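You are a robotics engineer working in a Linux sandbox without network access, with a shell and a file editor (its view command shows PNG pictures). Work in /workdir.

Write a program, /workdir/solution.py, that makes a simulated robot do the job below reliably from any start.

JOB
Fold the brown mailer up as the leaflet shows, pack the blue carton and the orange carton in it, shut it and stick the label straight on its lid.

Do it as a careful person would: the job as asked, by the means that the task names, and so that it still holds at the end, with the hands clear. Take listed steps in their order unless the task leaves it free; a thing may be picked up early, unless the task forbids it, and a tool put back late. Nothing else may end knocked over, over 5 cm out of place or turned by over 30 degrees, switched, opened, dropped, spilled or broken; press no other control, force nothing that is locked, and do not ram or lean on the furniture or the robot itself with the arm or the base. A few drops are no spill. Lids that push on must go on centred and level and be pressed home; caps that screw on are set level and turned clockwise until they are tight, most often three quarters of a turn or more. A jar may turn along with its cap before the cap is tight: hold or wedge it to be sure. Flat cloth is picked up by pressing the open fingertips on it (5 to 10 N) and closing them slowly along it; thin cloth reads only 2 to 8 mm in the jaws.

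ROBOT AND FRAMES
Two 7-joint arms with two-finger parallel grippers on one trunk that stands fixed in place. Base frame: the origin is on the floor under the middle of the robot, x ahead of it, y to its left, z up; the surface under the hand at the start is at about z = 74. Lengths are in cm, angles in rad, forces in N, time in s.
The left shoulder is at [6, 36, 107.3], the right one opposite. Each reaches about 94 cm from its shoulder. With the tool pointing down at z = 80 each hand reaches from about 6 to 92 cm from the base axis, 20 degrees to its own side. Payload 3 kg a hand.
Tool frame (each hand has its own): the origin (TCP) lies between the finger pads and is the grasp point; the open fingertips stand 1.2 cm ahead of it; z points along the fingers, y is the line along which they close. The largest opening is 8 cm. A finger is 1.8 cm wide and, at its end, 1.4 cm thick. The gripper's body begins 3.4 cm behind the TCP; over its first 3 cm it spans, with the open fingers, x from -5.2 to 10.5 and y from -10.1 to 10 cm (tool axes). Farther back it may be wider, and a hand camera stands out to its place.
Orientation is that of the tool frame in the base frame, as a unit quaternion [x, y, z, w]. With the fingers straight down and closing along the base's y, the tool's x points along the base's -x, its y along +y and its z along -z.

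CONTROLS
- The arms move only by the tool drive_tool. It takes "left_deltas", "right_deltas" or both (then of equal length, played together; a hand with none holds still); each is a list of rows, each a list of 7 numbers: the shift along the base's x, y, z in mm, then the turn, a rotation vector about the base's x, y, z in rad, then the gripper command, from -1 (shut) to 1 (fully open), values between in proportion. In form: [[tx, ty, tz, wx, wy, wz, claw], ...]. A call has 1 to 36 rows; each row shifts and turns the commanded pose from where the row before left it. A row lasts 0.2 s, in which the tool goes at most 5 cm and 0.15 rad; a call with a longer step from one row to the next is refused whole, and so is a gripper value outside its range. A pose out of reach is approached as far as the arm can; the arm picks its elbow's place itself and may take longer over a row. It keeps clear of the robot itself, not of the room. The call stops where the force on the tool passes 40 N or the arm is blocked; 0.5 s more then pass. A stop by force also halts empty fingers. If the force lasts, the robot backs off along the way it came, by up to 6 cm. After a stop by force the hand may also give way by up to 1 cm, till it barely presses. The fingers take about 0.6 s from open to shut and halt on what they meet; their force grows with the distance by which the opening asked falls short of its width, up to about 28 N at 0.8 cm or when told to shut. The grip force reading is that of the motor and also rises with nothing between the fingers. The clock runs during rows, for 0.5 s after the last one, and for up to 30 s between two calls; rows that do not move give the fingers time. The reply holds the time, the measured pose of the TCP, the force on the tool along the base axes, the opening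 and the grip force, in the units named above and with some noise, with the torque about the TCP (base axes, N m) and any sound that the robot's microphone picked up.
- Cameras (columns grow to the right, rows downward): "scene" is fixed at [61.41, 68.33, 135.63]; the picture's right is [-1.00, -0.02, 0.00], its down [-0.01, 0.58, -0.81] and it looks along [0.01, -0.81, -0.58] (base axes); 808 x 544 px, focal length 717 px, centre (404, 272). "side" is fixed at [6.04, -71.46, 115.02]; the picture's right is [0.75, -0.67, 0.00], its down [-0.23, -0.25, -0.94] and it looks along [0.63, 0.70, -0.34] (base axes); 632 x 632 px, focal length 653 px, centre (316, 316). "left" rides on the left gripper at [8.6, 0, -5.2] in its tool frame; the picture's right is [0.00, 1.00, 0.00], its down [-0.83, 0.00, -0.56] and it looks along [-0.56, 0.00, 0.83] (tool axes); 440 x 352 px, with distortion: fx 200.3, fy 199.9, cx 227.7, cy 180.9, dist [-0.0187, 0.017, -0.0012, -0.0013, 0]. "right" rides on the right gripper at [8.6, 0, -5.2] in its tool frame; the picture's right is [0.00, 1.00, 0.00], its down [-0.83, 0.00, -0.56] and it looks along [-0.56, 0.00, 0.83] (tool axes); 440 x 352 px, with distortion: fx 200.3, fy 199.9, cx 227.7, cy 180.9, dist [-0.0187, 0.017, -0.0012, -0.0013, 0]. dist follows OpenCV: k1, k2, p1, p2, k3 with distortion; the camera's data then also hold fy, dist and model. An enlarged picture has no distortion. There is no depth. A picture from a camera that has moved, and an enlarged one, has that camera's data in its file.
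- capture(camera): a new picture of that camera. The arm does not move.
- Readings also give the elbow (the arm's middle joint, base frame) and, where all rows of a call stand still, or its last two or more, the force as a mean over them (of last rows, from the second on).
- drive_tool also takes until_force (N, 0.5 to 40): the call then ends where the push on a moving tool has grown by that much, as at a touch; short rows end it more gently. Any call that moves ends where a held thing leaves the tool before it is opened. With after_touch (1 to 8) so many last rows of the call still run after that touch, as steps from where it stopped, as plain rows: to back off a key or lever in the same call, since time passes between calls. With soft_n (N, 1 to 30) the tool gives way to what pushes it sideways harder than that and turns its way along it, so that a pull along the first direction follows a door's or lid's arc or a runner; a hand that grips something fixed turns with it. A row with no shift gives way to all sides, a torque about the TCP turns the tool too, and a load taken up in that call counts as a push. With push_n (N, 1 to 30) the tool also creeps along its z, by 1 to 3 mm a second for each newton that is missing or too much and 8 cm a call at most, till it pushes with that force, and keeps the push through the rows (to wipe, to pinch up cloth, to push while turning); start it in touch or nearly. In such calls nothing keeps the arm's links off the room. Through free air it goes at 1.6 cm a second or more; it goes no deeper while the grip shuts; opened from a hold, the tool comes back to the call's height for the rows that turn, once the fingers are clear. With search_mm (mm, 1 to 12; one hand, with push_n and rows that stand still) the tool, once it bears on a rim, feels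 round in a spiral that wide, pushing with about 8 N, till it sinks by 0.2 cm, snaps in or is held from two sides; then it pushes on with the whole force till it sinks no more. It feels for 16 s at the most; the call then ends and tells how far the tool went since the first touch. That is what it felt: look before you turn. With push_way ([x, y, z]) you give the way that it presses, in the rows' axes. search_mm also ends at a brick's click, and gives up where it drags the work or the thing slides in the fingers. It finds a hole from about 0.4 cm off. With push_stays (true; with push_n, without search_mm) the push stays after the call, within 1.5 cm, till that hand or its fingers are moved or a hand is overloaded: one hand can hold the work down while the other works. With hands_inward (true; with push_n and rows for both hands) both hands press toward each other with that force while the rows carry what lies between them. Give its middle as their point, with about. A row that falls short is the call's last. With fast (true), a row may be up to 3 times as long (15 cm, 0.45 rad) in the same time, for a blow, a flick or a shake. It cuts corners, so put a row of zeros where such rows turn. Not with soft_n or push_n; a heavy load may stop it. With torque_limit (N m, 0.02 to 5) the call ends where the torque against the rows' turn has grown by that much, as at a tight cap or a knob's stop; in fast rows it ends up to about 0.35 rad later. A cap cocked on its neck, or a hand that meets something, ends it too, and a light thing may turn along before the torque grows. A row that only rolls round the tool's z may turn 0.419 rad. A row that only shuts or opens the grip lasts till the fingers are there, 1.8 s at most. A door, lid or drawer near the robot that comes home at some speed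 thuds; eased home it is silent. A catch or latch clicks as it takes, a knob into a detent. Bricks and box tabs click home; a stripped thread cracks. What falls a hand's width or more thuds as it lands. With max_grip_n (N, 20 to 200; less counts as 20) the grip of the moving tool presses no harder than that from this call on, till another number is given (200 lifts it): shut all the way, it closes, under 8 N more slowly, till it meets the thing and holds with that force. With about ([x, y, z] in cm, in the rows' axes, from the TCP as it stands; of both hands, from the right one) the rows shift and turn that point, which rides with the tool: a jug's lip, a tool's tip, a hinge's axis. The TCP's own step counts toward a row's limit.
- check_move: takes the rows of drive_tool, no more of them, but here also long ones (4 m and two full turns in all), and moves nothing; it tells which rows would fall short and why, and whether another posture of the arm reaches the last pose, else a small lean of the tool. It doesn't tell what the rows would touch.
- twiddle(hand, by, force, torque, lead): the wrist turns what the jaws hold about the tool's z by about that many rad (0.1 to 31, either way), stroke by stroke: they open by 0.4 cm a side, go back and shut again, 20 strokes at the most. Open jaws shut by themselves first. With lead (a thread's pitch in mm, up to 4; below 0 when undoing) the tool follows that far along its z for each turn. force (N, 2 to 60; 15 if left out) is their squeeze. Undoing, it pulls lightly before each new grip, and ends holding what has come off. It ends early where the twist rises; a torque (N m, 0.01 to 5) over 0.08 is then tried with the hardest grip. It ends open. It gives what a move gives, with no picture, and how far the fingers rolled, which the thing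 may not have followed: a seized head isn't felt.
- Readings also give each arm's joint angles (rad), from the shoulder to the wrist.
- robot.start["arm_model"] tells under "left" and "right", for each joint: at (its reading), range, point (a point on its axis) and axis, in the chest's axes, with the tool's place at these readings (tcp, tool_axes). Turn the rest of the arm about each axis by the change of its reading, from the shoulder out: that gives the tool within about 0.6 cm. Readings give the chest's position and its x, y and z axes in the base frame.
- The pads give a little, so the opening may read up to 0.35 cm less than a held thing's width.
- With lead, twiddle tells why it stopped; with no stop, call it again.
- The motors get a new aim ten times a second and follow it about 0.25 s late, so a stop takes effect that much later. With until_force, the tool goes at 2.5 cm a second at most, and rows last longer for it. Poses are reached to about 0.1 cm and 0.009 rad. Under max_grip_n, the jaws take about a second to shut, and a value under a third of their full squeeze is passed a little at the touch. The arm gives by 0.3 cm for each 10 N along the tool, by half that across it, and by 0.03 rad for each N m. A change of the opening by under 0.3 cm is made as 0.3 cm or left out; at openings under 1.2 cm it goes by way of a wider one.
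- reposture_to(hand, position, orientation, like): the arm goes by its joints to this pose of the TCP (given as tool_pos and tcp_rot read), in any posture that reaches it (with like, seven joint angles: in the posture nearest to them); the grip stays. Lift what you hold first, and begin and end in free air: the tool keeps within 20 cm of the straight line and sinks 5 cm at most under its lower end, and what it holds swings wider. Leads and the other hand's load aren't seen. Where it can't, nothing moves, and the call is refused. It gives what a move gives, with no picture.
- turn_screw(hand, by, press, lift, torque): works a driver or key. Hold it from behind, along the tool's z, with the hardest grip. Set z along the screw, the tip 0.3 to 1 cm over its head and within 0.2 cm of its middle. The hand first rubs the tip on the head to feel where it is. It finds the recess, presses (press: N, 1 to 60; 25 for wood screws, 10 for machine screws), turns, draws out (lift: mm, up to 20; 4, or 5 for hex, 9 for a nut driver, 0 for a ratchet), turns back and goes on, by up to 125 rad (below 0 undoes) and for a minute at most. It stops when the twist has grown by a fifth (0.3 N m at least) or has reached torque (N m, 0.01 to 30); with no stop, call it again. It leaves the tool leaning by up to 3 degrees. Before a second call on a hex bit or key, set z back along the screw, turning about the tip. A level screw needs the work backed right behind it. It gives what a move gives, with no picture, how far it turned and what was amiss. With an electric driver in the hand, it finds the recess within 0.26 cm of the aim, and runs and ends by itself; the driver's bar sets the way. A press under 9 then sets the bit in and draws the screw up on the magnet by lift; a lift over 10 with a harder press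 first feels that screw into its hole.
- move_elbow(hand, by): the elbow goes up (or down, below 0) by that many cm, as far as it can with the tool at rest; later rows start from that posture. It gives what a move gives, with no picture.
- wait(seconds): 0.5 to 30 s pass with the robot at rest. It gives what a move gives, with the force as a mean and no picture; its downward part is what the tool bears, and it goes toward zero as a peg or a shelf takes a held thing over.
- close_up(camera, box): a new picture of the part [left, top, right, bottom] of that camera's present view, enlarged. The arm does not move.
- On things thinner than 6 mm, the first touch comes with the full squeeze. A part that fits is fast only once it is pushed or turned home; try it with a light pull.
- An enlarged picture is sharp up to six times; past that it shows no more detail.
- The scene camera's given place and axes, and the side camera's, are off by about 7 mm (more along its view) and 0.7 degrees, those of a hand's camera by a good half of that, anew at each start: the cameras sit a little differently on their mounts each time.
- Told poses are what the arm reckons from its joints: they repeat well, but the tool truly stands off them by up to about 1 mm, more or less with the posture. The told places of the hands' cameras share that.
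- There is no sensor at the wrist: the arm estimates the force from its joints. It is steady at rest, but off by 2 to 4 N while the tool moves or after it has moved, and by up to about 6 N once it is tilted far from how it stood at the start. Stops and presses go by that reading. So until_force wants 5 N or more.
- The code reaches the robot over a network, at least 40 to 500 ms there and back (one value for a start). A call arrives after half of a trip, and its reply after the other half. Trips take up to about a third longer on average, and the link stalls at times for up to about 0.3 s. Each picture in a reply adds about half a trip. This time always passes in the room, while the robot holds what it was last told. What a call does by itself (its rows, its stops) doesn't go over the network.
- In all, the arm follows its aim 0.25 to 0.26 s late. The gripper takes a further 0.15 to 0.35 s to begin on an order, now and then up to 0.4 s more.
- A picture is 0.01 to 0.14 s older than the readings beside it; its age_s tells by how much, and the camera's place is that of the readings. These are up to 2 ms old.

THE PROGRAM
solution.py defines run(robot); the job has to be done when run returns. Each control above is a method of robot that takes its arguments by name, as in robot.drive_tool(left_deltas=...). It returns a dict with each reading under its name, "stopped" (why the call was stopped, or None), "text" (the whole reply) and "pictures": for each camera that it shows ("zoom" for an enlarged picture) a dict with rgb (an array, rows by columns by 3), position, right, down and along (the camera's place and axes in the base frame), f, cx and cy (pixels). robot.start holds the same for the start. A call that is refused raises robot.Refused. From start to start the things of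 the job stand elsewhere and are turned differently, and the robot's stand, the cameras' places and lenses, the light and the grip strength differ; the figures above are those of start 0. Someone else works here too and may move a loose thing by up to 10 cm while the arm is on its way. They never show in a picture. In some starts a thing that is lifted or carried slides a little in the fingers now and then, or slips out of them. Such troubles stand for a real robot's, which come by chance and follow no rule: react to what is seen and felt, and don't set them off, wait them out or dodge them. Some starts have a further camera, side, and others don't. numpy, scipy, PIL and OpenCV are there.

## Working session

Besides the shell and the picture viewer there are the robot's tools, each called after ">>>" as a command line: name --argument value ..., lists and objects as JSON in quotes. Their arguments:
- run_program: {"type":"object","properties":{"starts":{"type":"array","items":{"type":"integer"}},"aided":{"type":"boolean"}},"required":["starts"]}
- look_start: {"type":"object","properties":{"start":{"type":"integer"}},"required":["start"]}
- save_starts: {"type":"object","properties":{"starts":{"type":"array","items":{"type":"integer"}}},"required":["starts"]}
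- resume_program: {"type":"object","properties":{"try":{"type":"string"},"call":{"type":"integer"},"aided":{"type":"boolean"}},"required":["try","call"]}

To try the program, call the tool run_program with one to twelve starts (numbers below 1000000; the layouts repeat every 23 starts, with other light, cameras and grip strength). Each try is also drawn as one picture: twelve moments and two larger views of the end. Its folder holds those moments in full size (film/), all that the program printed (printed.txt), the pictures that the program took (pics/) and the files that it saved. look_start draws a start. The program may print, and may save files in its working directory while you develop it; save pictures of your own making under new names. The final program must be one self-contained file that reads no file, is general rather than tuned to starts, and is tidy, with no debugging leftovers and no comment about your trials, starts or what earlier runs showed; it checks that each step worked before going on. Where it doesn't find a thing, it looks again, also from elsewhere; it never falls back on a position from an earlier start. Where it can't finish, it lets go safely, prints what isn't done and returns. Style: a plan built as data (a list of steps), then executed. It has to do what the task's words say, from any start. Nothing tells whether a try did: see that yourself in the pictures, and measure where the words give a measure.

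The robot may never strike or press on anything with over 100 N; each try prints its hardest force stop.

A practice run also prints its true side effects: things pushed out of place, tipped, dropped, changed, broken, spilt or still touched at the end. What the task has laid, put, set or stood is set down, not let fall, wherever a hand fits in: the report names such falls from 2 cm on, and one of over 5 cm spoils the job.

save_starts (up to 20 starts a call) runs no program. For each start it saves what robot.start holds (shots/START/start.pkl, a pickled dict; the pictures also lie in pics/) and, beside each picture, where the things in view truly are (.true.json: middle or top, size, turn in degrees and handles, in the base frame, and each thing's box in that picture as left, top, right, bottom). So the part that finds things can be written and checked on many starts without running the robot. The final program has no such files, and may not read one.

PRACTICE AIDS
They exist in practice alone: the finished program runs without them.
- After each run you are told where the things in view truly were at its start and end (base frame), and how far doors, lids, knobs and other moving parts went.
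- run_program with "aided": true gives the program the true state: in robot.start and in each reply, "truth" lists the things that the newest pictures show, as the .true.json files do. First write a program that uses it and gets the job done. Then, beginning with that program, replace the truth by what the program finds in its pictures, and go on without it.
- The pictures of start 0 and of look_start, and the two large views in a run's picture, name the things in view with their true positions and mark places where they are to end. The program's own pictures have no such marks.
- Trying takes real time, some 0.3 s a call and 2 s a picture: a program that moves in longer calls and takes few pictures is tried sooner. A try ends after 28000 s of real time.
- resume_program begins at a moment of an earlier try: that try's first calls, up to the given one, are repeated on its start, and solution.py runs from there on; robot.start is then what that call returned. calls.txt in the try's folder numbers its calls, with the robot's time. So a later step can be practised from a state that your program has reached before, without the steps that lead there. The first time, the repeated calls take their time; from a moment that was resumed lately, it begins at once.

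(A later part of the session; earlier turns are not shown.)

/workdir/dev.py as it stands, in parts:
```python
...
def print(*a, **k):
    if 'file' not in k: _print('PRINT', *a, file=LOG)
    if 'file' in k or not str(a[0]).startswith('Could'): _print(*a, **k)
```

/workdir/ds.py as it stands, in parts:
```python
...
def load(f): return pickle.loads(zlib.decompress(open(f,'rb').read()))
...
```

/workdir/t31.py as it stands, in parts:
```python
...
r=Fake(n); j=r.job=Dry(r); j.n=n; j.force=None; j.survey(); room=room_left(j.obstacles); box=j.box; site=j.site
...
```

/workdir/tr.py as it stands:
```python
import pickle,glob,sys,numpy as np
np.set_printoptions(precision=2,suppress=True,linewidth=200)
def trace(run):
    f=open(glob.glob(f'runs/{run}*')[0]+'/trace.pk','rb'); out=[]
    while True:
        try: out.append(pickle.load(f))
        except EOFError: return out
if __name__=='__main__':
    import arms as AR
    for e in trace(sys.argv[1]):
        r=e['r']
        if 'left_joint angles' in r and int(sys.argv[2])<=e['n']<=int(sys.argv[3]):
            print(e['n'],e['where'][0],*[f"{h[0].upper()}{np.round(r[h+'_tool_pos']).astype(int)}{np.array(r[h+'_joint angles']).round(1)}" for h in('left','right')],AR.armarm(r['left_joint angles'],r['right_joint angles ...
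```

>>> run_program --starts '[184,186,188,190,191,193,194,195]' --aided true

```text
start 184: the program ran to its end; ended at 236 s after 151 calls; force stops 0; side effects: none; picture: runs/077_start184/film.png
truly, at the start (base frame, cm): brown mailer middle [59.4, -3.4, 74.1], turned -157.0 degrees; blue carton middle [61.6, -42.1, 75.1], turned 76.0 degrees; brown mailer inside top [59.6, -3.8, 74.3], turned -157.0 degrees; orange carton middle [51.9, -35.4, 75.1], turned 75.0 degrees; label middle [69.2, 24.1, 81.5], turned -77.0 degrees; label feeder middle [73.6, 25.2, 77.7], turned -77.0 degrees; brown mailer left front ear middle [66.3, 8.1, 74.1], turned to -0.0 degrees (shut 90.0, open 0.0); brown mailer front wall middle [56.3, 4.0, 74.1], turned to 0.0 degrees (shut 90.0, open 0.0); brown mailer left outer wall middle [70.0, 1.1, 74.1], turned to -0.0 degrees (shut 90.0, open 0.0); brown mailer left wall top middle [72.8, 2.2, 74.1], turned to 0.0 degrees (shut 90.0, open 0.0); brown mailer left inner wall middle [75.5, 3.3, 74.1], turned to 0.0 degrees (shut 90.0, open 0.0); brown mailer right front ear middle [46.3, -0.3, 74.1], turned to -0.0 degrees (shut 90.0, open 0.0); brown mailer right lid wing middle [56.7, -21.9, 74.1], turned to 0.0 degrees (shut 90.0, open 0.0); brown mailer left back ear middle [72.5, -6.5, 74.1], turned to 0.0 degrees (shut 90.0, open 0.0); brown mailer right outer wall middle [48.8, -7.8, 74.1], turned to -0.0 degrees (shut 90.0, open 0.0); brown mailer right back ear middle [52.5, -14.9, 74.1], turned to 0.0 degrees (shut 90.0, open 0.0)
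truly, at the end (base frame, cm): brown mailer middle [54.4, -2.9, 74.2], turned -158.0 degrees; blue carton middle [61.6, -42.1, 75.1], turned 76.0 degrees; brown mailer inside top [54.5, -3.2, 74.3], turned -158.0 degrees; orange carton middle [50.9, -35.2, 75.1], turned 179.0 degrees; label middle [69.2, 24.1, 81.5], turned -77.0 degrees; brown mailer left front ear middle [61.4, 8.6, 74.2], turned to 0.0 degrees (shut 90.0, open 0.0); brown mailer tuck flap middle [63.3, -24.6, 74.2], turned to 0.0 degrees (shut 90.0, open 0.0); label feeder middle [73.6, 25.2, 77.7], turned -77.0 degrees; brown mailer left wall top middle [67.8, 2.6, 74.2], turned to 0.0 degrees (shut 90.0, open 0.0); brown mailer left inner wall middle [70.5, 3.7, 74.2], turned to 0.0 degrees (shut 90.0, open 0.0); brown mailer left outer wall middle [65.0, 1.5, 74.2], turned to 0.0 degrees (shut 90.0, open 0.0); brown mailer lid middle [60.4, -17.6, 74.2], turned to -0.0 degrees (shut 90.0, open 0.0); brown mailer front wall middle [51.3, 4.6, 74.2], turned to -0.0 degrees (shut 90.0, open 0.0); brown mailer right lid wing middle [51.6, -21.4, 74.2], turned to 0.1 degrees (shut 90.0, open 0.0); brown mailer left lid wing middle [69.4, -14.1, 74.2], turned to 0.1 degrees (shut 90.0, open 0.0); brown mailer left back ear middle [67.4, -6.1, 74.2], turned to 0.1 degrees (shut 90.0, open 0.0)
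truly, parts that move: brown mailer left front ear turns from 90 (shut) to 0 (open) degrees: -0 at the start, -0 to -0 on the way, 0 at the end; brown mailer front wall turns from 90 (shut) to 0 (open) degrees: 0 at the start, 0 to 0 on the way, -0 at the end; brown mailer left outer wall turns from 90 (shut) to 0 (open) degrees: -0 at the start, -0 to -0 on the way, 0 at the end; brown mailer left wall top turns from 90 (shut) to 0 (open) degrees: 0 at the start, 0 to 0 on the way, 0 at the end; brown mailer left inner wall turns from 90 (shut) to 0 (open) degrees: 0 at the start, 0 to 0 on the way, 0 at the end; brown mailer right front ear turns from 90 (shut) to 0 (open) degrees: -0 at the start, -0 to -0 on the way, -0 at the end; brown mailer right lid wing turns from 90 (shut) to 0 (open) degrees: 0 at the start, 0 to 0.1 on the way, 0.1 at the end; brown mailer left back ear turns from 90 (shut) to 0 (open) degrees: 0 at the start, 0 to 0.1 on the way, 0.1 at the end
GAVE UP slide the mailer to the table's edge every try has failed

start 186: the program ran to its end; ended at 714 s after 333 calls; force stops 0; side effects: none; picture: runs/077_start186/film.png
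truly, at the start (base frame, cm): brown mailer middle [58.9, -1.4, 74.1], turned -84.0 degrees; blue carton middle [77.7, -18.1, 75.1], turned 65.0 degrees; brown mailer inside top [59.3, -1.3, 74.3], turned -84.0 degrees; orange carton middle [58.6, -36.1, 75.1], turned 85.0 degrees; label middle [63.8, 31.1, 81.5], turned -115.0 degrees; brown mailer right inner wall middle [60.7, -18.7, 74.1], turned to 0.0 degrees (shut 90.0, open 0.0); brown mailer right wall top middle [60.4, -15.8, 74.1], turned to 0.0 degrees (shut 90.0, open 0.0); brown mailer right outer wall middle [60.1, -12.8, 74.1], turned to -0.0 degrees (shut 90.0, open 0.0); brown mailer right front ear middle [52.2, -13.0, 74.1], turned to -0.0 degrees (shut 90.0, open 0.0); brown mailer left front ear middle [49.8, 8.6, 74.1], turned to -0.0 degrees (shut 90.0, open 0.0); brown mailer left inner wall middle [57.0, 16.0, 74.1], turned to 0.0 degrees (shut 90.0, open 0.0); brown mailer left wall top middle [57.3, 13.1, 74.1], turned to 0.0 degrees (shut 90.0, open 0.0); brown mailer left outer wall middle [57.6, 10.1, 74.1], turned to -0.0 degrees (shut 90.0, open 0.0); brown mailer right back ear middle [67.9, -11.3, 74.1], turned to 0.0 degrees (shut 90.0, open 0.0); brown mailer left back ear middle [65.5, 10.3, 74.1], turned to 0.0 degrees (shut 90.0, open 0.0); brown mailer front wall middle [50.9, -2.2, 74.1], turned to 0.0 degrees (shut 90.0, open 0.0)
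truly, at the end (base frame, cm): brown mailer middle [57.2, -4.8, 74.1], turned -91.0 degrees; blue carton middle [57.4, -0.4, 75.4], turned 89.0 degrees; brown mailer inside top [57.6, -4.8, 74.3], turned -91.0 degrees; orange carton middle [57.2, -7.5, 75.4], turned 89.0 degrees; label middle [57.0, -7.9, 79.4], turned -91.0 degrees; label feeder middle [67.9, 29.2, 77.7], turned -115.0 degrees; brown mailer left wall top middle [57.3, 3.7, 79.5], turned to 85.5 degrees (shut 90.0, open 0.0); brown mailer right wall top middle [57.0, -13.3, 79.5], turned to 89.5 degrees (shut 90.0, open 0.0); brown mailer left back ear middle [60.3, 3.7, 76.6], turned to 89.5 degrees (shut 90.0, open 0.0); brown mailer left outer wall middle [57.3, 4.1, 76.8], turned to 89.5 degrees (shut 90.0, open 0.0); brown mailer right back ear middle [60.0, -13.4, 76.6], turned to 89.5 degrees (shut 90.0, open 0.0); brown mailer right outer wall middle [57.0, -13.6, 76.8], turned to 89.5 degrees (shut 90.0, open 0.0); brown mailer left lid wing middle [57.3, 2.9, 77.3], turned to 88.8 degrees (shut 90.0, open 0.0); brown mailer left inner wall middle [57.3, 3.3, 76.9], turned to 93.7 degrees (shut 90.0, open 0.0); brown mailer right lid wing middle [57.1, -12.5, 77.3], turned to 88.8 degrees (shut 90.0, open 0.0); brown mailer right inner wall middle [57.0, -12.9, 76.9], turned to 89.7 degrees (shut 90.0, open 0.0)
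truly, parts that move: brown mailer right inner wall turns from 90 (shut) to 0 (open) degrees: 0 at the start, 0 to 99.3 on the way, 89.7 at the end; brown mailer right wall top turns from 90 (shut) to 0 (open) degrees: 0 at the start, -0.4 to 98.5 on the way, 89.5 at the end; brown mailer right outer wall turns from 90 (shut) to 0 (open) degrees: -0 at the start, -0 to 89.8 on the way, 89.5 at the end; brown mailer right front ear turns from 90 (shut) to 0 (open) degrees: -0 at the start, -27.9 to 146.5 on the way, 89.5 at the end; brown mailer left front ear turns from 90 (shut) to 0 (open) degrees: -0 at the start, -27.9 to 149.9 on the way, 89.5 at the end; brown mailer left inner wall turns from 90 (shut) to 0 (open) degrees: 0 at the start, 0 to 103.1 on the way, 93.7 at the end; brown mailer left wall top turns from 90 (shut) to 0 (open) degrees: 0 at the start, -0.5 to 87.6 on the way, 85.5 at the end; brown mailer left outer wall turns from 90 (shut) to 0 (open) degrees: -0 at the start, -0 to 90.5 on the way, 89.5 at the end
END

start 188: the program ran to its end; ended at 759 s after 350 calls; force stops 1, the hardest at 40 N; side effects: none; picture: runs/077_start188/film.png
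truly, at the start (base frame, cm): brown mailer middle [63.9, -4.0, 74.1], turned 173.0 degrees; blue carton middle [71.9, -36.9, 75.1], turned -72.0 degrees; brown mailer inside top [63.8, -4.4, 74.3], turned 173.0 degrees; orange carton middle [55.6, -39.4, 75.1], turned -176.0 degrees; label middle [74.3, 19.5, 81.5], turned -61.0 degrees; brown mailer tuck flap middle [61.0, -27.3, 74.1], turned to -0.0 degrees (shut 90.0, open 0.0); brown mailer right lid wing middle [52.4, -18.8, 74.1], turned to 0.0 degrees (shut 90.0, open 0.0); brown mailer lid middle [61.9, -19.9, 74.1], turned to -0.0 degrees (shut 90.0, open 0.0); label feeder middle [78.3, 21.7, 77.7], turned -61.0 degrees; brown mailer left lid wing middle [71.4, -21.1, 74.1], turned to 0.0 degrees (shut 90.0, open 0.0); brown mailer front wall middle [64.8, 3.9, 74.1], turned to 0.0 degrees (shut 90.0, open 0.0); brown mailer back wall middle [62.9, -12.0, 74.1], turned to -0.0 degrees (shut 90.0, open 0.0); brown mailer right back ear middle [52.1, -10.6, 74.1], turned to 0.0 degrees (shut 90.0, open 0.0); brown mailer right front ear middle [54.1, 5.1, 74.1], turned to -0.0 degrees (shut 90.0, open 0.0); brown mailer left front ear middle [75.6, 2.5, 74.1], turned to -0.0 degrees (shut 90.0, open 0.0); brown mailer left back ear middle [73.7, -13.2, 74.1], turned to 0.0 degrees (shut 90.0, open 0.0)
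truly, at the end (base frame, cm): brown mailer middle [56.9, -5.1, 74.1], turned -90.0 degrees; blue carton middle [57.3, -0.7, 75.4], turned -91.0 degrees; orange carton middle [57.2, -7.6, 75.4], turned -89.0 degrees; label middle [57.0, -8.1, 79.4], turned -90.0 degrees; brown mailer left wall top middle [57.0, 3.5, 79.5], turned to 86.3 degrees (shut 90.0, open 0.0); brown mailer right wall top middle [56.9, -13.6, 79.5], turned to 89.7 degrees (shut 90.0, open 0.0); label feeder middle [78.3, 21.7, 77.7], turned -61.0 degrees; brown mailer left back ear middle [60.0, 3.4, 76.6], turned to 89.5 degrees (shut 90.0, open 0.0); brown mailer right back ear middle [59.9, -13.6, 76.6], turned to 89.5 degrees (shut 90.0, open 0.0); brown mailer left outer wall middle [57.0, 3.8, 76.8], turned to 89.5 degrees (shut 90.0, open 0.0); brown mailer right outer wall middle [56.9, -13.9, 76.8], turned to 89.5 degrees (shut 90.0, open 0.0); brown mailer left inner wall middle [57.0, 3.1, 76.9], turned to 92.9 degrees (shut 90.0, open 0.0); brown mailer right lid wing middle [56.9, -12.8, 77.3], turned to 88.8 degrees (shut 90.0, open 0.0); brown mailer right inner wall middle [56.9, -13.2, 76.9], turned to 89.5 degrees (shut 90.0, open 0.0); brown mailer right front ear middle [53.8, -13.6, 76.7], turned to 89.5 degrees (shut 90.0, open 0.0); brown mailer lid middle [57.0, -5.1, 79.2], turned to 91.5 degrees (shut 90.0, open 0.0)
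truly, parts that move: brown mailer tuck flap turns from 90 (shut) to 0 (open) degrees: -0 at the start, -0 to 103 on the way, 88 at the end; brown mailer right lid wing turns from 90 (shut) to 0 (open) degrees: 0 at the start, -10.8 to 152.3 on the way, 88.8 at the end; brown mailer lid turns from 90 (shut) to 0 (open) degrees: -0 at the start, -19.5 to 91.5 on the way, 91.5 at the end; brown mailer left lid wing turns from 90 (shut) to 0 (open) degrees: 0 at the start, 0 to 154.1 on the way, 88.8 at the end; brown mailer front wall turns from 90 (shut) to 0 (open) degrees: 0 at the start, 0 to 148.8 on the way, 89.4 at the end; brown mailer back wall turns from 90 (shut) to 0 (open) degrees: -0 at the start, -0.8 to 142.9 on the way, 91 at the end; brown mailer right back ear turns from 90 (shut) to 0 (open) degrees: 0 at the start, -14.1 to 147.4 on the way, 89.5 at the end; brown mailer right front ear turns from 90 (shut) to 0 (open) degrees: -0 at the start, -36 to 146.9 on the way, 89.5 at the end
END

start 190: the program ran to its end; ended at 682 s after 333 calls; force stops 0; side effects: none; picture: runs/077_start190/film.png
truly, at the start (base frame, cm): brown mailer middle [64.8, -10.6, 74.1], turned -123.0 degrees; blue carton middle [91.1, -35.6, 75.1], turned 12.0 degrees; brown mailer inside top [65.2, -10.8, 74.3], turned -123.0 degrees; orange carton middle [68.2, -38.1, 75.1], turned 36.0 degrees; label middle [71.3, 21.8, 81.5], turned -62.0 degrees; brown mailer right inner wall middle [55.4, -25.2, 74.1], turned to 0.0 degrees (shut 90.0, open 0.0); brown mailer right wall top middle [57.0, -22.8, 74.1], turned to 0.0 degrees (shut 90.0, open 0.0); brown mailer right back ear middle [65.6, -24.0, 74.1], turned to 0.0 degrees (shut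 90.0, open 0.0); brown mailer right outer wall middle [58.6, -20.3, 74.1], turned to -0.0 degrees (shut 90.0, open 0.0); brown mailer right lid wing middle [73.1, -27.4, 74.1], turned to 0.0 degrees (shut 90.0, open 0.0); brown mailer front wall middle [58.1, -6.3, 74.1], turned to 0.0 degrees (shut 90.0, open 0.0); brown mailer right front ear middle [52.3, -15.4, 74.1], turned to -0.0 degrees (shut 90.0, open 0.0); brown mailer left front ear middle [64.1, 2.8, 74.1], turned to -0.0 degrees (shut 90.0, open 0.0); brown mailer back wall middle [71.6, -15.0, 74.1], turned to -0.0 degrees (shut 90.0, open 0.0); brown mailer lid middle [78.2, -19.3, 74.1], turned to -0.0 degrees (shut 90.0, open 0.0); brown mailer tuck flap middle [84.6, -23.3, 74.1], turned to -0.0 degrees (shut 90.0, open 0.0)
truly, at the end (base frame, cm): brown mailer middle [57.4, -5.0, 74.1], turned -90.0 degrees; blue carton middle [57.4, -0.5, 75.4], turned -90.0 degrees; brown mailer inside top [57.8, -5.0, 74.3], turned -90.0 degrees; orange carton middle [57.6, -7.5, 75.4], turned 90.0 degrees; label middle [56.9, -8.0, 79.4], turned -89.0 degrees; label feeder middle [75.3, 24.0, 77.7], turned -62.0 degrees; brown mailer left wall top middle [57.3, 3.5, 79.5], turned to 79.5 degrees (shut 90.0, open 0.0); brown mailer right wall top middle [57.4, -13.5, 79.5], turned to 89.7 degrees (shut 90.0, open 0.0); brown mailer left back ear middle [60.3, 3.5, 76.6], turned to 89.5 degrees (shut 90.0, open 0.0); brown mailer right back ear middle [60.4, -13.5, 76.6], turned to 89.5 degrees (shut 90.0, open 0.0); brown mailer left outer wall middle [57.3, 3.8, 76.8], turned to 89.6 degrees (shut 90.0, open 0.0); brown mailer right outer wall middle [57.4, -13.9, 76.8], turned to 89.5 degrees (shut 90.0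, open 0.0); brown mailer left inner wall middle [57.3, 3.1, 77.0], turned to 99.6 degrees (shut 90.0, open 0.0); brown mailer left lid wing middle [57.4, 2.7, 77.3], turned to 88.8 degrees (shut 90.0, open 0.0); brown mailer right lid wing middle [57.4, -12.8, 77.3], turned to 88.8 degrees (shut 90.0, open 0.0); brown mailer right inner wall middle [57.4, -13.2, 76.9], turned to 89.5 degrees (shut 90.0, open 0.0)
truly, parts that move: brown mailer right inner wall turns from 90 (shut) to 0 (open) degrees: 0 at the start, 0 to 99.1 on the way, 89.5 at the end; brown mailer right wall top turns from 90 (shut) to 0 (open) degrees: 0 at the start, -0.4 to 98.9 on the way, 89.7 at the end; brown mailer right back ear turns from 90 (shut) to 0 (open) degrees: 0 at the start, -14.1 to 147.4 on the way, 89.5 at the end; brown mailer right outer wall turns from 90 (shut) to 0 (open) degrees: -0 at the start, -0 to 90.4 on the way, 89.5 at the end; brown mailer right lid wing turns from 90 (shut) to 0 (open) degrees: 0 at the start, -10.8 to 151.9 on the way, 88.8 at the end; brown mailer front wall turns from 90 (shut) to 0 (open) degrees: 0 at the start, -0.6 to 147.2 on the way, 89.4 at the end; brown mailer right front ear turns from 90 (shut) to 0 (open) degrees: -0 at the start, -29.1 to 157.7 on the way, 89.5 at the end; brown mailer left front ear turns from 90 (shut) to 0 (open) degrees: -0 at the start, -29.1 to 148.2 on the way, 89.5 at the end
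END

start 191: the program ran to its end; ended at 484 s after 221 calls; force stops 1, the hardest at 40 N; side effects: none; picture: runs/077_start191/film.png
truly, at the start (base frame, cm): brown mailer middle [57.1, -19.0, 74.1], turned -47.0 degrees; blue carton middle [76.6, -35.7, 75.1], turned 106.0 degrees; brown mailer inside top [57.4, -18.7, 74.3], turned -47.0 degrees; orange carton middle [77.6, -45.3, 75.1], turned 121.0 degrees; label middle [79.9, 20.9, 81.5], turned -65.0 degrees; brown mailer left lid wing middle [62.4, -1.0, 74.1], turned to 0.0 degrees (shut 90.0, open 0.0); brown mailer tuck flap middle [74.3, -3.1, 74.1], turned to -0.0 degrees (shut 90.0, open 0.0); brown mailer lid middle [68.8, -8.2, 74.1], turned to -0.0 degrees (shut 90.0, open 0.0); brown mailer right front ear middle [58.6, -32.3, 74.1], turned to -0.0 degrees (shut 90.0, open 0.0); brown mailer left back ear middle [55.5, -5.6, 74.1], turned to 0.0 degrees (shut 90.0, open 0.0); brown mailer front wall middle [51.2, -24.4, 74.1], turned to 0.0 degrees (shut 90.0, open 0.0); brown mailer back wall middle [63.0, -13.5, 74.1], turned to -0.0 degrees (shut 90.0, open 0.0); brown mailer right outer wall middle [64.8, -27.4, 74.1], turned to -0.0 degrees (shut 90.0, open 0.0); brown mailer right wall top middle [66.9, -29.6, 74.1], turned to 0.0 degrees (shut 90.0, open 0.0); brown mailer right lid wing middle [75.4, -15.2, 74.1], turned to 0.0 degrees (shut 90.0, open 0.0); brown mailer right inner wall middle [68.8, -31.8, 74.1], turned to 0.0 degrees (shut 90.0, open 0.0)
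truly, at the end (base frame, cm): brown mailer middle [59.2, -7.7, 74.1], turned -87.0 degrees; blue carton middle [76.6, -35.7, 75.1], turned 106.0 degrees; brown mailer inside top [59.6, -7.7, 74.3], turned -87.0 degrees; orange carton middle [77.6, -45.3, 75.1], turned 121.0 degrees; label middle [79.9, 20.9, 81.5], turned -65.0 degrees; brown mailer right lid wing middle [65.0, -17.1, 84.8], turned to -1.8 degrees (shut 90.0, open 0.0); brown mailer left lid wing middle [64.0, 2.1, 84.8], turned to 1.4 degrees (shut 90.0, open 0.0); brown mailer right wall top middle [59.6, -16.2, 79.5], turned to 90.3 degrees (shut 90.0, open 0.0); brown mailer left wall top middle [58.8, 0.8, 79.5], turned to 79.7 degrees (shut 90.0, open 0.0); brown mailer right outer wall middle [59.6, -16.5, 76.8], turned to 89.5 degrees (shut 90.0, open 0.0); brown mailer right inner wall middle [59.6, -15.8, 76.8], turned to 88.9 degrees (shut 90.0, open 0.0); brown mailer right front ear middle [56.5, -16.3, 76.7], turned to 89.5 degrees (shut 90.0, open 0.0); brown mailer left outer wall middle [58.8, 1.1, 76.8], turned to 89.6 degrees (shut 90.0, open 0.0); brown mailer left inner wall middle [58.9, 0.4, 77.0], turned to 99.4 degrees (shut 90.0, open 0.0); brown mailer tuck flap middle [64.5, -7.5, 92.2], turned to -0.0 degrees (shut 90.0, open 0.0); brown mailer left front ear middle [55.8, 0.7, 76.7], turned to 89.5 degrees (shut 90.0, open 0.0)
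truly, parts that move: brown mailer left lid wing turns from 90 (shut) to 0 (open) degrees: 0 at the start, 0 to 9 on the way, 1.4 at the end; brown mailer tuck flap turns from 90 (shut) to 0 (open) degrees: -0 at the start, -0 to -0 on the way, -0 at the end; brown mailer lid turns from 90 (shut) to 0 (open) degrees: -0 at the start, -19.3 to 10.4 on the way, -0.2 at the end; brown mailer right front ear turns from 90 (shut) to 0 (open) degrees: -0 at the start, -28.1 to 158.8 on the way, 89.5 at the end; brown mailer left back ear turns from 90 (shut) to 0 (open) degrees: 0 at the start, -17.6 to 149.3 on the way, 89.5 at the end; brown mailer front wall turns from 90 (shut) to 0 (open) degrees: 0 at the start, -0.1 to 146.7 on the way, 89.4 at the end; brown mailer back wall turns from 90 (shut) to 0 (open) degrees: -0 at the start, -0 to 144.1 on the way, 90.7 at the end; brown mailer right outer wall turns from 90 (shut) to 0 (open) degrees: -0 at the start, -0.5 to 90.5 on the way, 89.5 at the end
GAVE UP fold and lock the right side every try has failed

start 193: the program ran to its end; ended at 235 s after 159 calls; force stops 0; side effects: none; picture: runs/077_start193/film.png
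truly, at the start (base frame, cm): brown mailer middle [67.0, -21.6, 74.1], turned 40.0 degrees; blue carton middle [61.9, -47.2, 75.1], turned -39.0 degrees; brown mailer inside top [66.7, -21.3, 74.3], turned 40.0 degrees; orange carton middle [77.8, -40.6, 75.1], turned 12.0 degrees; label middle [69.1, 9.8, 81.5], turned -121.0 degrees; label feeder middle [73.0, 7.5, 77.7], turned -121.0 degrees; brown mailer right lid wing middle [64.1, -3.1, 74.1], turned to 0.0 degrees (shut 90.0, open 0.0); brown mailer right back ear middle [70.3, -8.6, 74.1], turned to 0.0 degrees (shut 90.0, open 0.0); brown mailer lid middle [56.8, -9.3, 74.1], turned to -0.0 degrees (shut 90.0, open 0.0); brown mailer tuck flap middle [52.0, -3.5, 74.1], turned to -0.0 degrees (shut 90.0, open 0.0); brown mailer back wall middle [61.8, -15.4, 74.1], turned to -0.0 degrees (shut 90.0, open 0.0); brown mailer right wall top middle [78.1, -12.4, 74.1], turned to 0.0 degrees (shut 90.0, open 0.0); brown mailer right outer wall middle [75.8, -14.3, 74.1], turned to -0.0 degrees (shut 90.0, open 0.0); brown mailer right inner wall middle [80.4, -10.5, 74.1], turned to 0.0 degrees (shut 90.0, open 0.0); brown mailer left inner wall middle [53.6, -32.7, 74.1], turned to 0.0 degrees (shut 90.0, open 0.0); brown mailer left wall top middle [55.8, -30.9, 74.1], turned to 0.0 degrees (shut 90.0, open 0.0)
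truly, at the end (base frame, cm): brown mailer middle [48.7, -26.0, 74.2], turned -73.0 degrees; blue carton middle [76.6, -50.9, 75.1], turned -90.0 degrees; brown mailer inside top [49.1, -25.9, 74.3], turned -73.0 degrees; orange carton middle [48.0, -50.9, 75.1], turned 0.0 degrees; label middle [69.1, 9.8, 81.5], turned -121.0 degrees; label feeder middle [73.0, 7.5, 77.7], turned -121.0 degrees; brown mailer right inner wall middle [53.9, -42.6, 74.2], turned to 0.1 degrees (shut 90.0, open 0.0); brown mailer left lid wing middle [61.2, -12.0, 74.2], turned to 0.1 degrees (shut 90.0, open 0.0); brown mailer right wall top middle [53.0, -39.8, 74.2], turned to 0.1 degrees (shut 90.0, open 0.0); brown mailer right back ear middle [59.5, -34.0, 74.2], turned to 0.1 degrees (shut 90.0, open 0.0); brown mailer right outer wall middle [52.1, -37.0, 74.2], turned to 0.0 degrees (shut 90.0, open 0.0); brown mailer left back ear middle [53.1, -13.3, 74.2], turned to 0.1 degrees (shut 90.0, open 0.0); brown mailer right lid wing middle [66.9, -30.4, 74.2], turned to 0.1 degrees (shut 90.0, open 0.0); brown mailer tuck flap middle [71.1, -19.0, 74.2], turned to 0.0 degrees (shut 90.0, open 0.0); brown mailer right front ear middle [44.4, -38.7, 74.2], turned to -0.0 degrees (shut 90.0, open 0.0); brown mailer lid middle [63.9, -21.2, 74.2], turned to 0.0 degrees (shut 90.0, open 0.0)
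truly, parts that move: brown mailer right lid wing turns from 90 (shut) to 0 (open) degrees: 0 at the start, 0 to 0.1 on the way, 0.1 at the end; brown mailer right back ear turns from 90 (shut) to 0 (open) degrees: 0 at the start, 0 to 0.1 on the way, 0.1 at the end; brown mailer lid turns from 90 (shut) to 0 (open) degrees: -0 at the start, -0 to -0 on the way, 0 at the end; brown mailer tuck flap turns from 90 (shut) to 0 (open) degrees: -0 at the start, -0 to -0 on the way, 0 at the end; brown mailer back wall turns from 90 (shut) to 0 (open) degrees: -0 at the start, -0 to -0 on the way, 0 at the end; brown mailer right wall top turns from 90 (shut) to 0 (open) degrees: 0 at the start, 0 to 0.1 on the way, 0.1 at the end; brown mailer right outer wall turns from 90 (shut) to 0 (open) degrees: -0 at the start, -0 to 0.1 on the way, 0 at the end; brown mailer right inner wall turns from 90 (shut) to 0 (open) degrees: 0 at the start, 0 to 0.1 on the way, 0.1 at the end
GAVE UP slide the mailer to the table's edge every try has failed

start 194: the program ran to its end; ended at 204 s after 133 calls; force stops 0; side effects: none; picture: runs/077_start194/film.png
truly, at the start (base frame, cm): brown mailer middle [65.1, 1.3, 74.1], turned 53.0 degrees; blue carton middle [61.7, -25.5, 75.1], turned 168.0 degrees; brown mailer inside top [64.8, 1.5, 74.3], turned 53.0 degrees; orange carton middle [75.8, -23.2, 75.1], turned -102.0 degrees; label middle [85.3, 29.4, 81.5], turned -62.0 degrees; brown mailer right lid wing middle [58.0, 18.6, 74.1], turned to 0.0 degrees (shut 90.0, open 0.0); brown mailer right back ear middle [65.3, 14.7, 74.1], turned to 0.0 degrees (shut 90.0, open 0.0); brown mailer lid middle [52.3, 10.8, 74.1], turned to -0.0 degrees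 (shut 90.0, open 0.0); brown mailer back wall middle [58.7, 6.1, 74.1], turned to -0.0 degrees (shut 90.0, open 0.0); brown mailer right outer wall middle [72.0, 10.5, 74.1], turned to -0.0 degrees (shut 90.0, open 0.0); brown mailer right wall top middle [73.8, 12.9, 74.1], turned to 0.0 degrees (shut 90.0, open 0.0); brown mailer right inner wall middle [75.5, 15.3, 74.1], turned to 0.0 degrees (shut 90.0, open 0.0); brown mailer tuck flap middle [46.3, 15.3, 74.1], turned to -0.0 degrees (shut 90.0, open 0.0); brown mailer right front ear middle [78.0, 5.3, 74.1], turned to -0.0 degrees (shut 90.0, open 0.0); brown mailer left lid wing middle [46.5, 3.2, 74.1], turned to 0.0 degrees (shut 90.0, open 0.0); brown mailer left back ear middle [52.3, -2.7, 74.1], turned to 0.0 degrees (shut 90.0, open 0.0)
truly, at the end (base frame, cm): brown mailer middle [53.3, 5.6, 74.2], turned -32.0 degrees; blue carton middle [61.7, -25.5, 75.1], turned 168.0 degrees; brown mailer inside top [53.6, 5.9, 74.3], turned -32.0 degrees; orange carton middle [75.8, -23.2, 75.1], turned -102.0 degrees; label middle [85.3, 29.4, 81.5], turned -62.0 degrees; brown mailer right front ear middle [58.3, -6.9, 74.2], turned to 0.1 degrees (shut 90.0, open 0.0); brown mailer tuck flap middle [65.8, 25.4, 74.2], turned to 0.1 degrees (shut 90.0, open 0.0); brown mailer right inner wall middle [68.1, -3.7, 74.2], turned to 0.0 degrees (shut 90.0, open 0.0); brown mailer right wall top middle [65.6, -2.1, 74.2], turned to 0.0 degrees (shut 90.0, open 0.0); brown mailer right outer wall middle [63.1, -0.5, 74.2], turned to 0.0 degrees (shut 90.0, open 0.0); brown mailer left lid wing middle [53.7, 24.3, 74.2], turned to 0.0 degrees (shut 90.0, open 0.0); brown mailer lid middle [61.8, 19.1, 74.2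], turned to -0.0 degrees (shut 90.0, open 0.0); brown mailer front wall middle [49.1, -1.2, 74.2], turned to 0.2 degrees (shut 90.0, open 0.0); brown mailer right back ear middle [66.7, 6.5, 74.2], turned to 0.1 degrees (shut 90.0, open 0.0); brown mailer right lid wing middle [70.0, 14.1, 74.2], turned to -0.0 degrees (shut 90.0, open 0.0); brown mailer left back ear middle [48.4, 18.0, 74.2], turned to 0.0 degrees (shut 90.0, open 0.0)
truly, parts that move: brown mailer right lid wing turns from 90 (shut) to 0 (open) degrees: 0 at the start, 0 to 0 on the way, -0 at the end; brown mailer right back ear turns from 90 (shut) to 0 (open) degrees: 0 at the start, 0 to 0.1 on the way, 0.1 at the end; brown mailer lid turns from 90 (shut) to 0 (open) degrees: -0 at the start, -0 to -0 on the way, -0 at the end; brown mailer back wall turns from 90 (shut) to 0 (open) degrees: -0 at the start, -0 to -0 on the way, -0 at the end; brown mailer right outer wall turns from 90 (shut) to 0 (open) degrees: -0 at the start, -0 to -0 on the way, 0 at the end; brown mailer right wall top turns from 90 (shut) to 0 (open) degrees: 0 at the start, 0 to 0 on the way, 0 at the end; brown mailer right inner wall turns from 90 (shut) to 0 (open) degrees: 0 at the start, 0 to 0 on the way, 0 at the end; brown mailer tuck flap turns from 90 (shut) to 0 (open) degrees: -0 at the start, -0 to 0.1 on the way, 0.1 at the end
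GAVE UP slide the mailer to the table's edge every try has failed

start 195: the program ran to its end; ended at 449 s after 228 calls; force stops 3, the hardest at 44 N; side effects: none; picture: runs/077_start195/film.png
truly, at the start (base frame, cm): brown mailer middle [60.6, 6.0, 74.1], turned 175.0 degrees; blue carton middle [70.0, -29.7, 75.1], turned 98.0 degrees; brown mailer inside top [60.6, 5.6, 74.3], turned 175.0 degrees; orange carton middle [69.2, -42.1, 75.1], turned -95.0 degrees; label middle [71.6, 24.4, 81.5], turned -99.0 degrees; brown mailer tuck flap middle [58.4, -17.4, 74.1], turned to -0.0 degrees (shut 90.0, open 0.0); label feeder middle [76.0, 23.7, 77.7], turned -99.0 degrees; brown mailer front wall middle [61.4, 14.0, 74.1], turned to 0.0 degrees (shut 90.0, open 0.0); brown mailer right lid wing middle [49.5, -9.1, 74.1], turned to 0.0 degrees (shut 90.0, open 0.0); brown mailer left front ear middle [72.2, 12.8, 74.1], turned to -0.0 degrees (shut 90.0, open 0.0); brown mailer lid middle [59.1, -9.9, 74.1], turned to -0.0 degrees (shut 90.0, open 0.0); brown mailer right front ear middle [50.6, 14.9, 74.1], turned to -0.0 degrees (shut 90.0, open 0.0); brown mailer left outer wall middle [72.1, 4.9, 74.1], turned to -0.0 degrees (shut 90.0, open 0.0); brown mailer left wall top middle [75.0, 4.6, 74.1], turned to 0.0 degrees (shut 90.0, open 0.0); brown mailer right outer wall middle [49.2, 7.1, 74.1], turned to -0.0 degrees (shut 90.0, open 0.0); brown mailer right back ear middle [49.1, -0.9, 74.1], turned to 0.0 degrees (shut 90.0, open 0.0)
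truly, at the end (base frame, cm): brown mailer middle [59.7, -8.8, 74.1], turned -88.0 degrees; blue carton middle [76.7, -33.4, 75.1], turned 90.0 degrees; brown mailer inside top [60.1, -8.7, 74.3], turned -88.0 degrees; orange carton middle [69.2, -42.1, 75.1], turned -95.0 degrees; label middle [71.6, 24.4, 81.5], turned -99.0 degrees; brown mailer right lid wing middle [66.9, -18.1, 84.7], turned to 6.8 degrees (shut 90.0, open 0.0); brown mailer left lid wing middle [66.5, 1.1, 84.7], turned to 1.5 degrees (shut 90.0, open 0.0); brown mailer left wall top middle [59.3, 3.9, 78.2], turned to 42.7 degrees (shut 90.0, open 0.0); brown mailer left inner wall middle [59.4, 1.6, 79.8], turned to 64.3 degrees (shut 90.0, open 0.0); brown mailer right inner wall middle [60.2, -26.2, 74.3], turned to 1.0 degrees (shut 90.0, open 0.0); brown mailer right wall top middle [60.1, -23.2, 74.2], turned to 0.9 degrees (shut 90.0, open 0.0); label feeder middle [76.0, 23.7, 77.7], turned -99.0 degrees; brown mailer right back ear middle [63.5, -17.3, 77.0], turned to 84.9 degrees (shut 90.0, open 0.0); brown mailer left outer wall middle [59.3, 2.0, 76.0], turned to 44.2 degrees (shut 90.0, open 0.0); brown mailer left back ear middle [62.9, -0.1, 77.0], turned to 87.6 degrees (shut 90.0, open 0.0); brown mailer right front ear middle [56.0, -17.6, 77.3], turned to 83.5 degrees (shut 90.0, open 0.0)
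truly, parts that move: brown mailer tuck flap turns from 90 (shut) to 0 (open) degrees: -0 at the start, -0 to 0.1 on the way, 0.1 at the end; brown mailer front wall turns from 90 (shut) to 0 (open) degrees: 0 at the start, -0.5 to 132.3 on the way, 72 at the end; brown mailer right lid wing turns from 90 (shut) to 0 (open) degrees: 0 at the start, 0 to 25.2 on the way, 6.8 at the end; brown mailer left front ear turns from 90 (shut) to 0 (open) degrees: -0 at the start, -1.2 to 144.4 on the way, 83.7 at the end; brown mailer lid turns from 90 (shut) to 0 (open) degrees: -0 at the start, -0 to 10.3 on the way, 1 at the end; brown mailer right front ear turns from 90 (shut) to 0 (open) degrees: -0 at the start, -1.2 to 144.3 on the way, 83.5 at the end; brown mailer left outer wall turns from 90 (shut) to 0 (open) degrees: -0 at the start, -0 to 90.5 on the way, 44.2 at the end; brown mailer left wall top turns from 90 (shut) to 0 (open) degrees: 0 at the start, -0.5 to 75.3 on the way, 42.7 at the end
GAVE UP fold and lock the left side every try has failed
```

```bash
cd /workdir; for r in 184 193 194; do python3 lg.py 077_start$r s | grep -v "^LOOK" | cut -c1-150 | head -16; done; python3 lg.py 077_start184 | sed -n '/== 3/,$p' | cut -c1-150 | head -30
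```

```text
##### 077_start184
== 0 find the things (call 0)
SURVEY box [-0.14 -0.01 -0.19] [-0.05 -0.03 -0.04] [ 0.05 -0.19 -0.33] label [-0.2  0.4 -1. ]
  site {'x': 50.95, 'y': -8, 'z': 74.0, 'yaw': -90} bench 58.5
== 2 move the orange carton aside (call 16)
== 3 slide the mailer to the table's edge (call 31)
PRINT Could not slide the mailer to the table's edge this time: a finger has landed on the mailer.
PRINT Could not slide the mailer to the table's edge this time: a finger has landed on the mailer.
PRINT Could not slide the mailer to the table's edge this time: a finger has landed on the mailer.
PRINT Could not slide the mailer to the table's edge this time: a finger has landed on the mailer.
PRINT Could not slide the mailer to the table's edge this time: a finger has landed on the mailer.
PRINT Could not slide the mailer to the table's edge this time: a finger has landed on the mailer.
PRINT Could not slide the mailer to the table's edge this time: a finger has landed on the mailer.
GAVE UP slide the mailer to the table's edge every try has failed
PRINT GAVE UP slide the mailer to the table's edge every try has failed
##### 077_start193
== 0 find the things (call 0)
SURVEY box [-0.   -0.1  -0.32] [-0.   -0.02 -0.9 ] [-0.05 -0.1   0.11] label [-0.1 -0.3 -5. ]
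  site {'x': 50.95, 'y': -24, 'z': 74.0, 'yaw': -90} bench 57
== 1 move the blue carton aside (call 16)
== 2 move the orange carton aside (call 30)
== 3 slide the mailer to the table's edge (call 44)
PRINT Could not slide the mailer to the table's edge this time: a finger has landed on the mailer.
PRINT Could not slide the mailer to the table's edge this time: a finger has landed on the mailer.
PRINT Could not slide the mailer to the table's edge this time: a finger has landed on the mailer.
PRINT Could not slide the mailer to the table's edge this time: a finger has landed on the mailer.
PRINT Could not slide the mailer to the table's edge this time: a finger has landed on the mailer.
PRINT Could not slide the mailer to the table's edge this time: a finger has landed on the mailer.
GAVE UP slide the mailer to the table's edge every try has failed
PRINT GAVE UP slide the mailer to the table's edge every try has failed
##### 077_start194
== 0 find the things (call 0)
SURVEY box [-0.1   0.1   0.57] [-0.08  0.14 -0.99] [-0.07  0.14  1.01] label [-0.3  0.1 -4. ]
  site {'x': 55.95, 'y': 10, 'z': 74.0, 'yaw': -90} bench 58.5
== 3 slide the mailer to the table's edge (call 16)
PRINT Could not slide the mailer to the table's edge this time: a finger has landed on the mailer.
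PRINT Could not slide the mailer to the table's edge this time: a finger has landed on the mailer.
PRINT Could not slide the mailer to the table's edge this time: a finger has landed on the mailer.
PRINT Could not slide the mailer to the table's edge this time: a finger has landed on the mailer.
PRINT Could not slide the mailer to the table's edge this time: a finger has landed on the mailer.
PRINT Could not slide the mailer to the table's edge this time: a finger has landed on the mailer.
PRINT Could not slide the mailer to the table's edge this time: a finger has landed on the mailer.
GAVE UP slide the mailer to the table's edge every try has failed
PRINT GAVE UP slide the mailer to the table's edge every try has failed
== 3 slide the mailer to the table's edge (call 31)
40 slide:1380 L[1,-1,0] R[1,-1,-1] M=(54.4,-2.9,0.2,-158)
LOOK 57s err [-0.13  0.    0.24]
PRINT Could not slide the mailer to the table's edge this time: a finger has landed on the mailer.
LOOK 83s err [-0.14  0.01  0.25]
PRINT Could not slide the mailer to the table's edge this time: a finger has landed on the mailer.
LOOK 108s err [-0.16 -0.    0.22]
PRINT Could not slide the mailer to the table's edge this time: a finger has landed on the mailer.
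LOOK 134s err [-0.15 -0.01  0.22]
PRINT Could not slide the mailer to the table's edge this time: a finger has landed on the mailer.
LOOK 159s err [-0.15 -0.    0.23]
PRINT Could not slide the mailer to the table's edge this time: a finger has landed on the mailer.
LOOK 185s err [-0.13 -0.01  0.21]
PRINT Could not slide the mailer to the table's edge this time: a finger has landed on the mailer.
LOOK 210s err [-0.15  0.01  0.23]
PRINT Could not slide the mailer to the table's edge this time: a finger has landed on the mailer.
LOOK 236s err [-0.13 -0.01  0.22]
GAVE UP slide the mailer to the table's edge every try has failed
PRINT GAVE UP slide the mailer to the table's edge every try has failed
```

```bash
cd /workdir && cat > t48.py <<'E'
import pickle,sys,glob,numpy as np
from tr import trace
for run in sys.argv[1:]:
  for d in sorted(glob.glob(f'runs/{run}*')):
    print(d)
    T=[]
    f=open(d+'/trace.pk','rb')
    while True:
        try: T.append(pickle.load(f))
        except EOFError: break
    prev=None; out=[]
    for e in T:
        if e['where'] and e['where'][0].startswith('slide') and 'until_force' in e['kw']:
            h='left' if 'left_deltas' in e['kw'] else 'right'; r=e['r']
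            out.append(f"{h[0]} z{r[h+'_tool_pos'][2]-75.2:+.2f} f{r[h+'_ft_force'][2]:.0f} w{r[h+'_grip_width']:.1f} {'T' if r['stopped'] else '-'} ({r[h+'_tool_pos'][0]:.0f},{r[h+'_tool_pos'][1]:.0f})")
    for i in range(0,min(len(out),10),2): print('   ',' | '.join(out[i:i+2]))
E
python3 t48.py 077 2>&1 | tail -60
```

```text
runs/077_start184
    l z+0.07 f2 w0.0 T (71,9) | r z+0.06 f-0 w0.0 T (48,-17)
    l z+0.08 f1 w0.0 T (66,10) | r z-1.44 f2 w0.0 - (43,-16)
    l z+0.07 f1 w0.0 T (66,10) | r z-1.59 f1 w0.0 - (43,-16)
    l z+0.07 f1 w0.0 T (66,10) | r z-1.49 f1 w0.0 - (43,-16)
    l z+0.07 f1 w0.0 T (66,10) | r z-1.61 f0 w0.0 - (43,-16)
runs/077_start186
    l z+0.05 f1 w0.0 T (50,14) | r z+0.06 f2 w0.0 T (68,-16)
runs/077_start188
    l z+0.03 f-1 w0.0 T (49,5) | r z+0.04 f1 w0.0 T (71,-29)
    l z-0.01 f-2 w0.0 T (56,14) | r z+0.04 f2 w0.0 T (42,-19)
runs/077_start190
    l z-0.03 f1 w0.0 T (67,7) | r z+0.03 f-1 w0.0 T (63,-28)
runs/077_start191
    l z+0.03 f0 w0.0 T (52,-2) | r z+0.03 f2 w0.0 T (62,-36)
runs/077_start193
    l z+0.03 f2 w0.0 T (59,2) | r z+0.06 f0 w0.0 T (59,-38)
    l z+0.06 f2 w0.0 T (46,-7) | r z+0.05 f1 w0.0 T (71,-38)
    l z-1.50 f1 w0.0 - (37,-13) | r z+0.06 f2 w0.0 T (61,-39)
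    l z-1.54 f2 w0.0 - (37,-13) | r z+0.06 f1 w0.0 T (61,-39)
    l z-1.42 f3 w0.0 - (37,-13) | r z+0.06 f1 w0.0 T (61,-39)
runs/077_start194
    l z+0.01 f-0 w0.0 T (52,23) | r z+0.04 f2 w0.0 T (62,-16)
    l z-1.58 f-1 w0.0 - (36,7) | r z+0.03 f2 w0.0 T (70,3)
    l z-1.55 f-0 w0.0 - (36,7) | r z+0.03 f1 w0.0 T (70,3)
    l z-1.48 f-0 w0.0 - (36,7) | r z+0.03 f2 w0.0 T (70,3)
    l z-1.49 f-0 w0.0 - (36,7) | r z+0.02 f2 w0.0 T (70,3)
runs/077_start195
    l z+0.05 f0 w0.0 T (46,15) | r z+0.02 f1 w0.0 T (68,-18)
    l z+0.07 f0 w0.0 T (60,11) | r z+0.03 f3 w0.0 T (43,-20)
    l z+0.06 f2 w0.0 T (45,8) | r z+0.03 f1 w0.0 T (59,-24)
```

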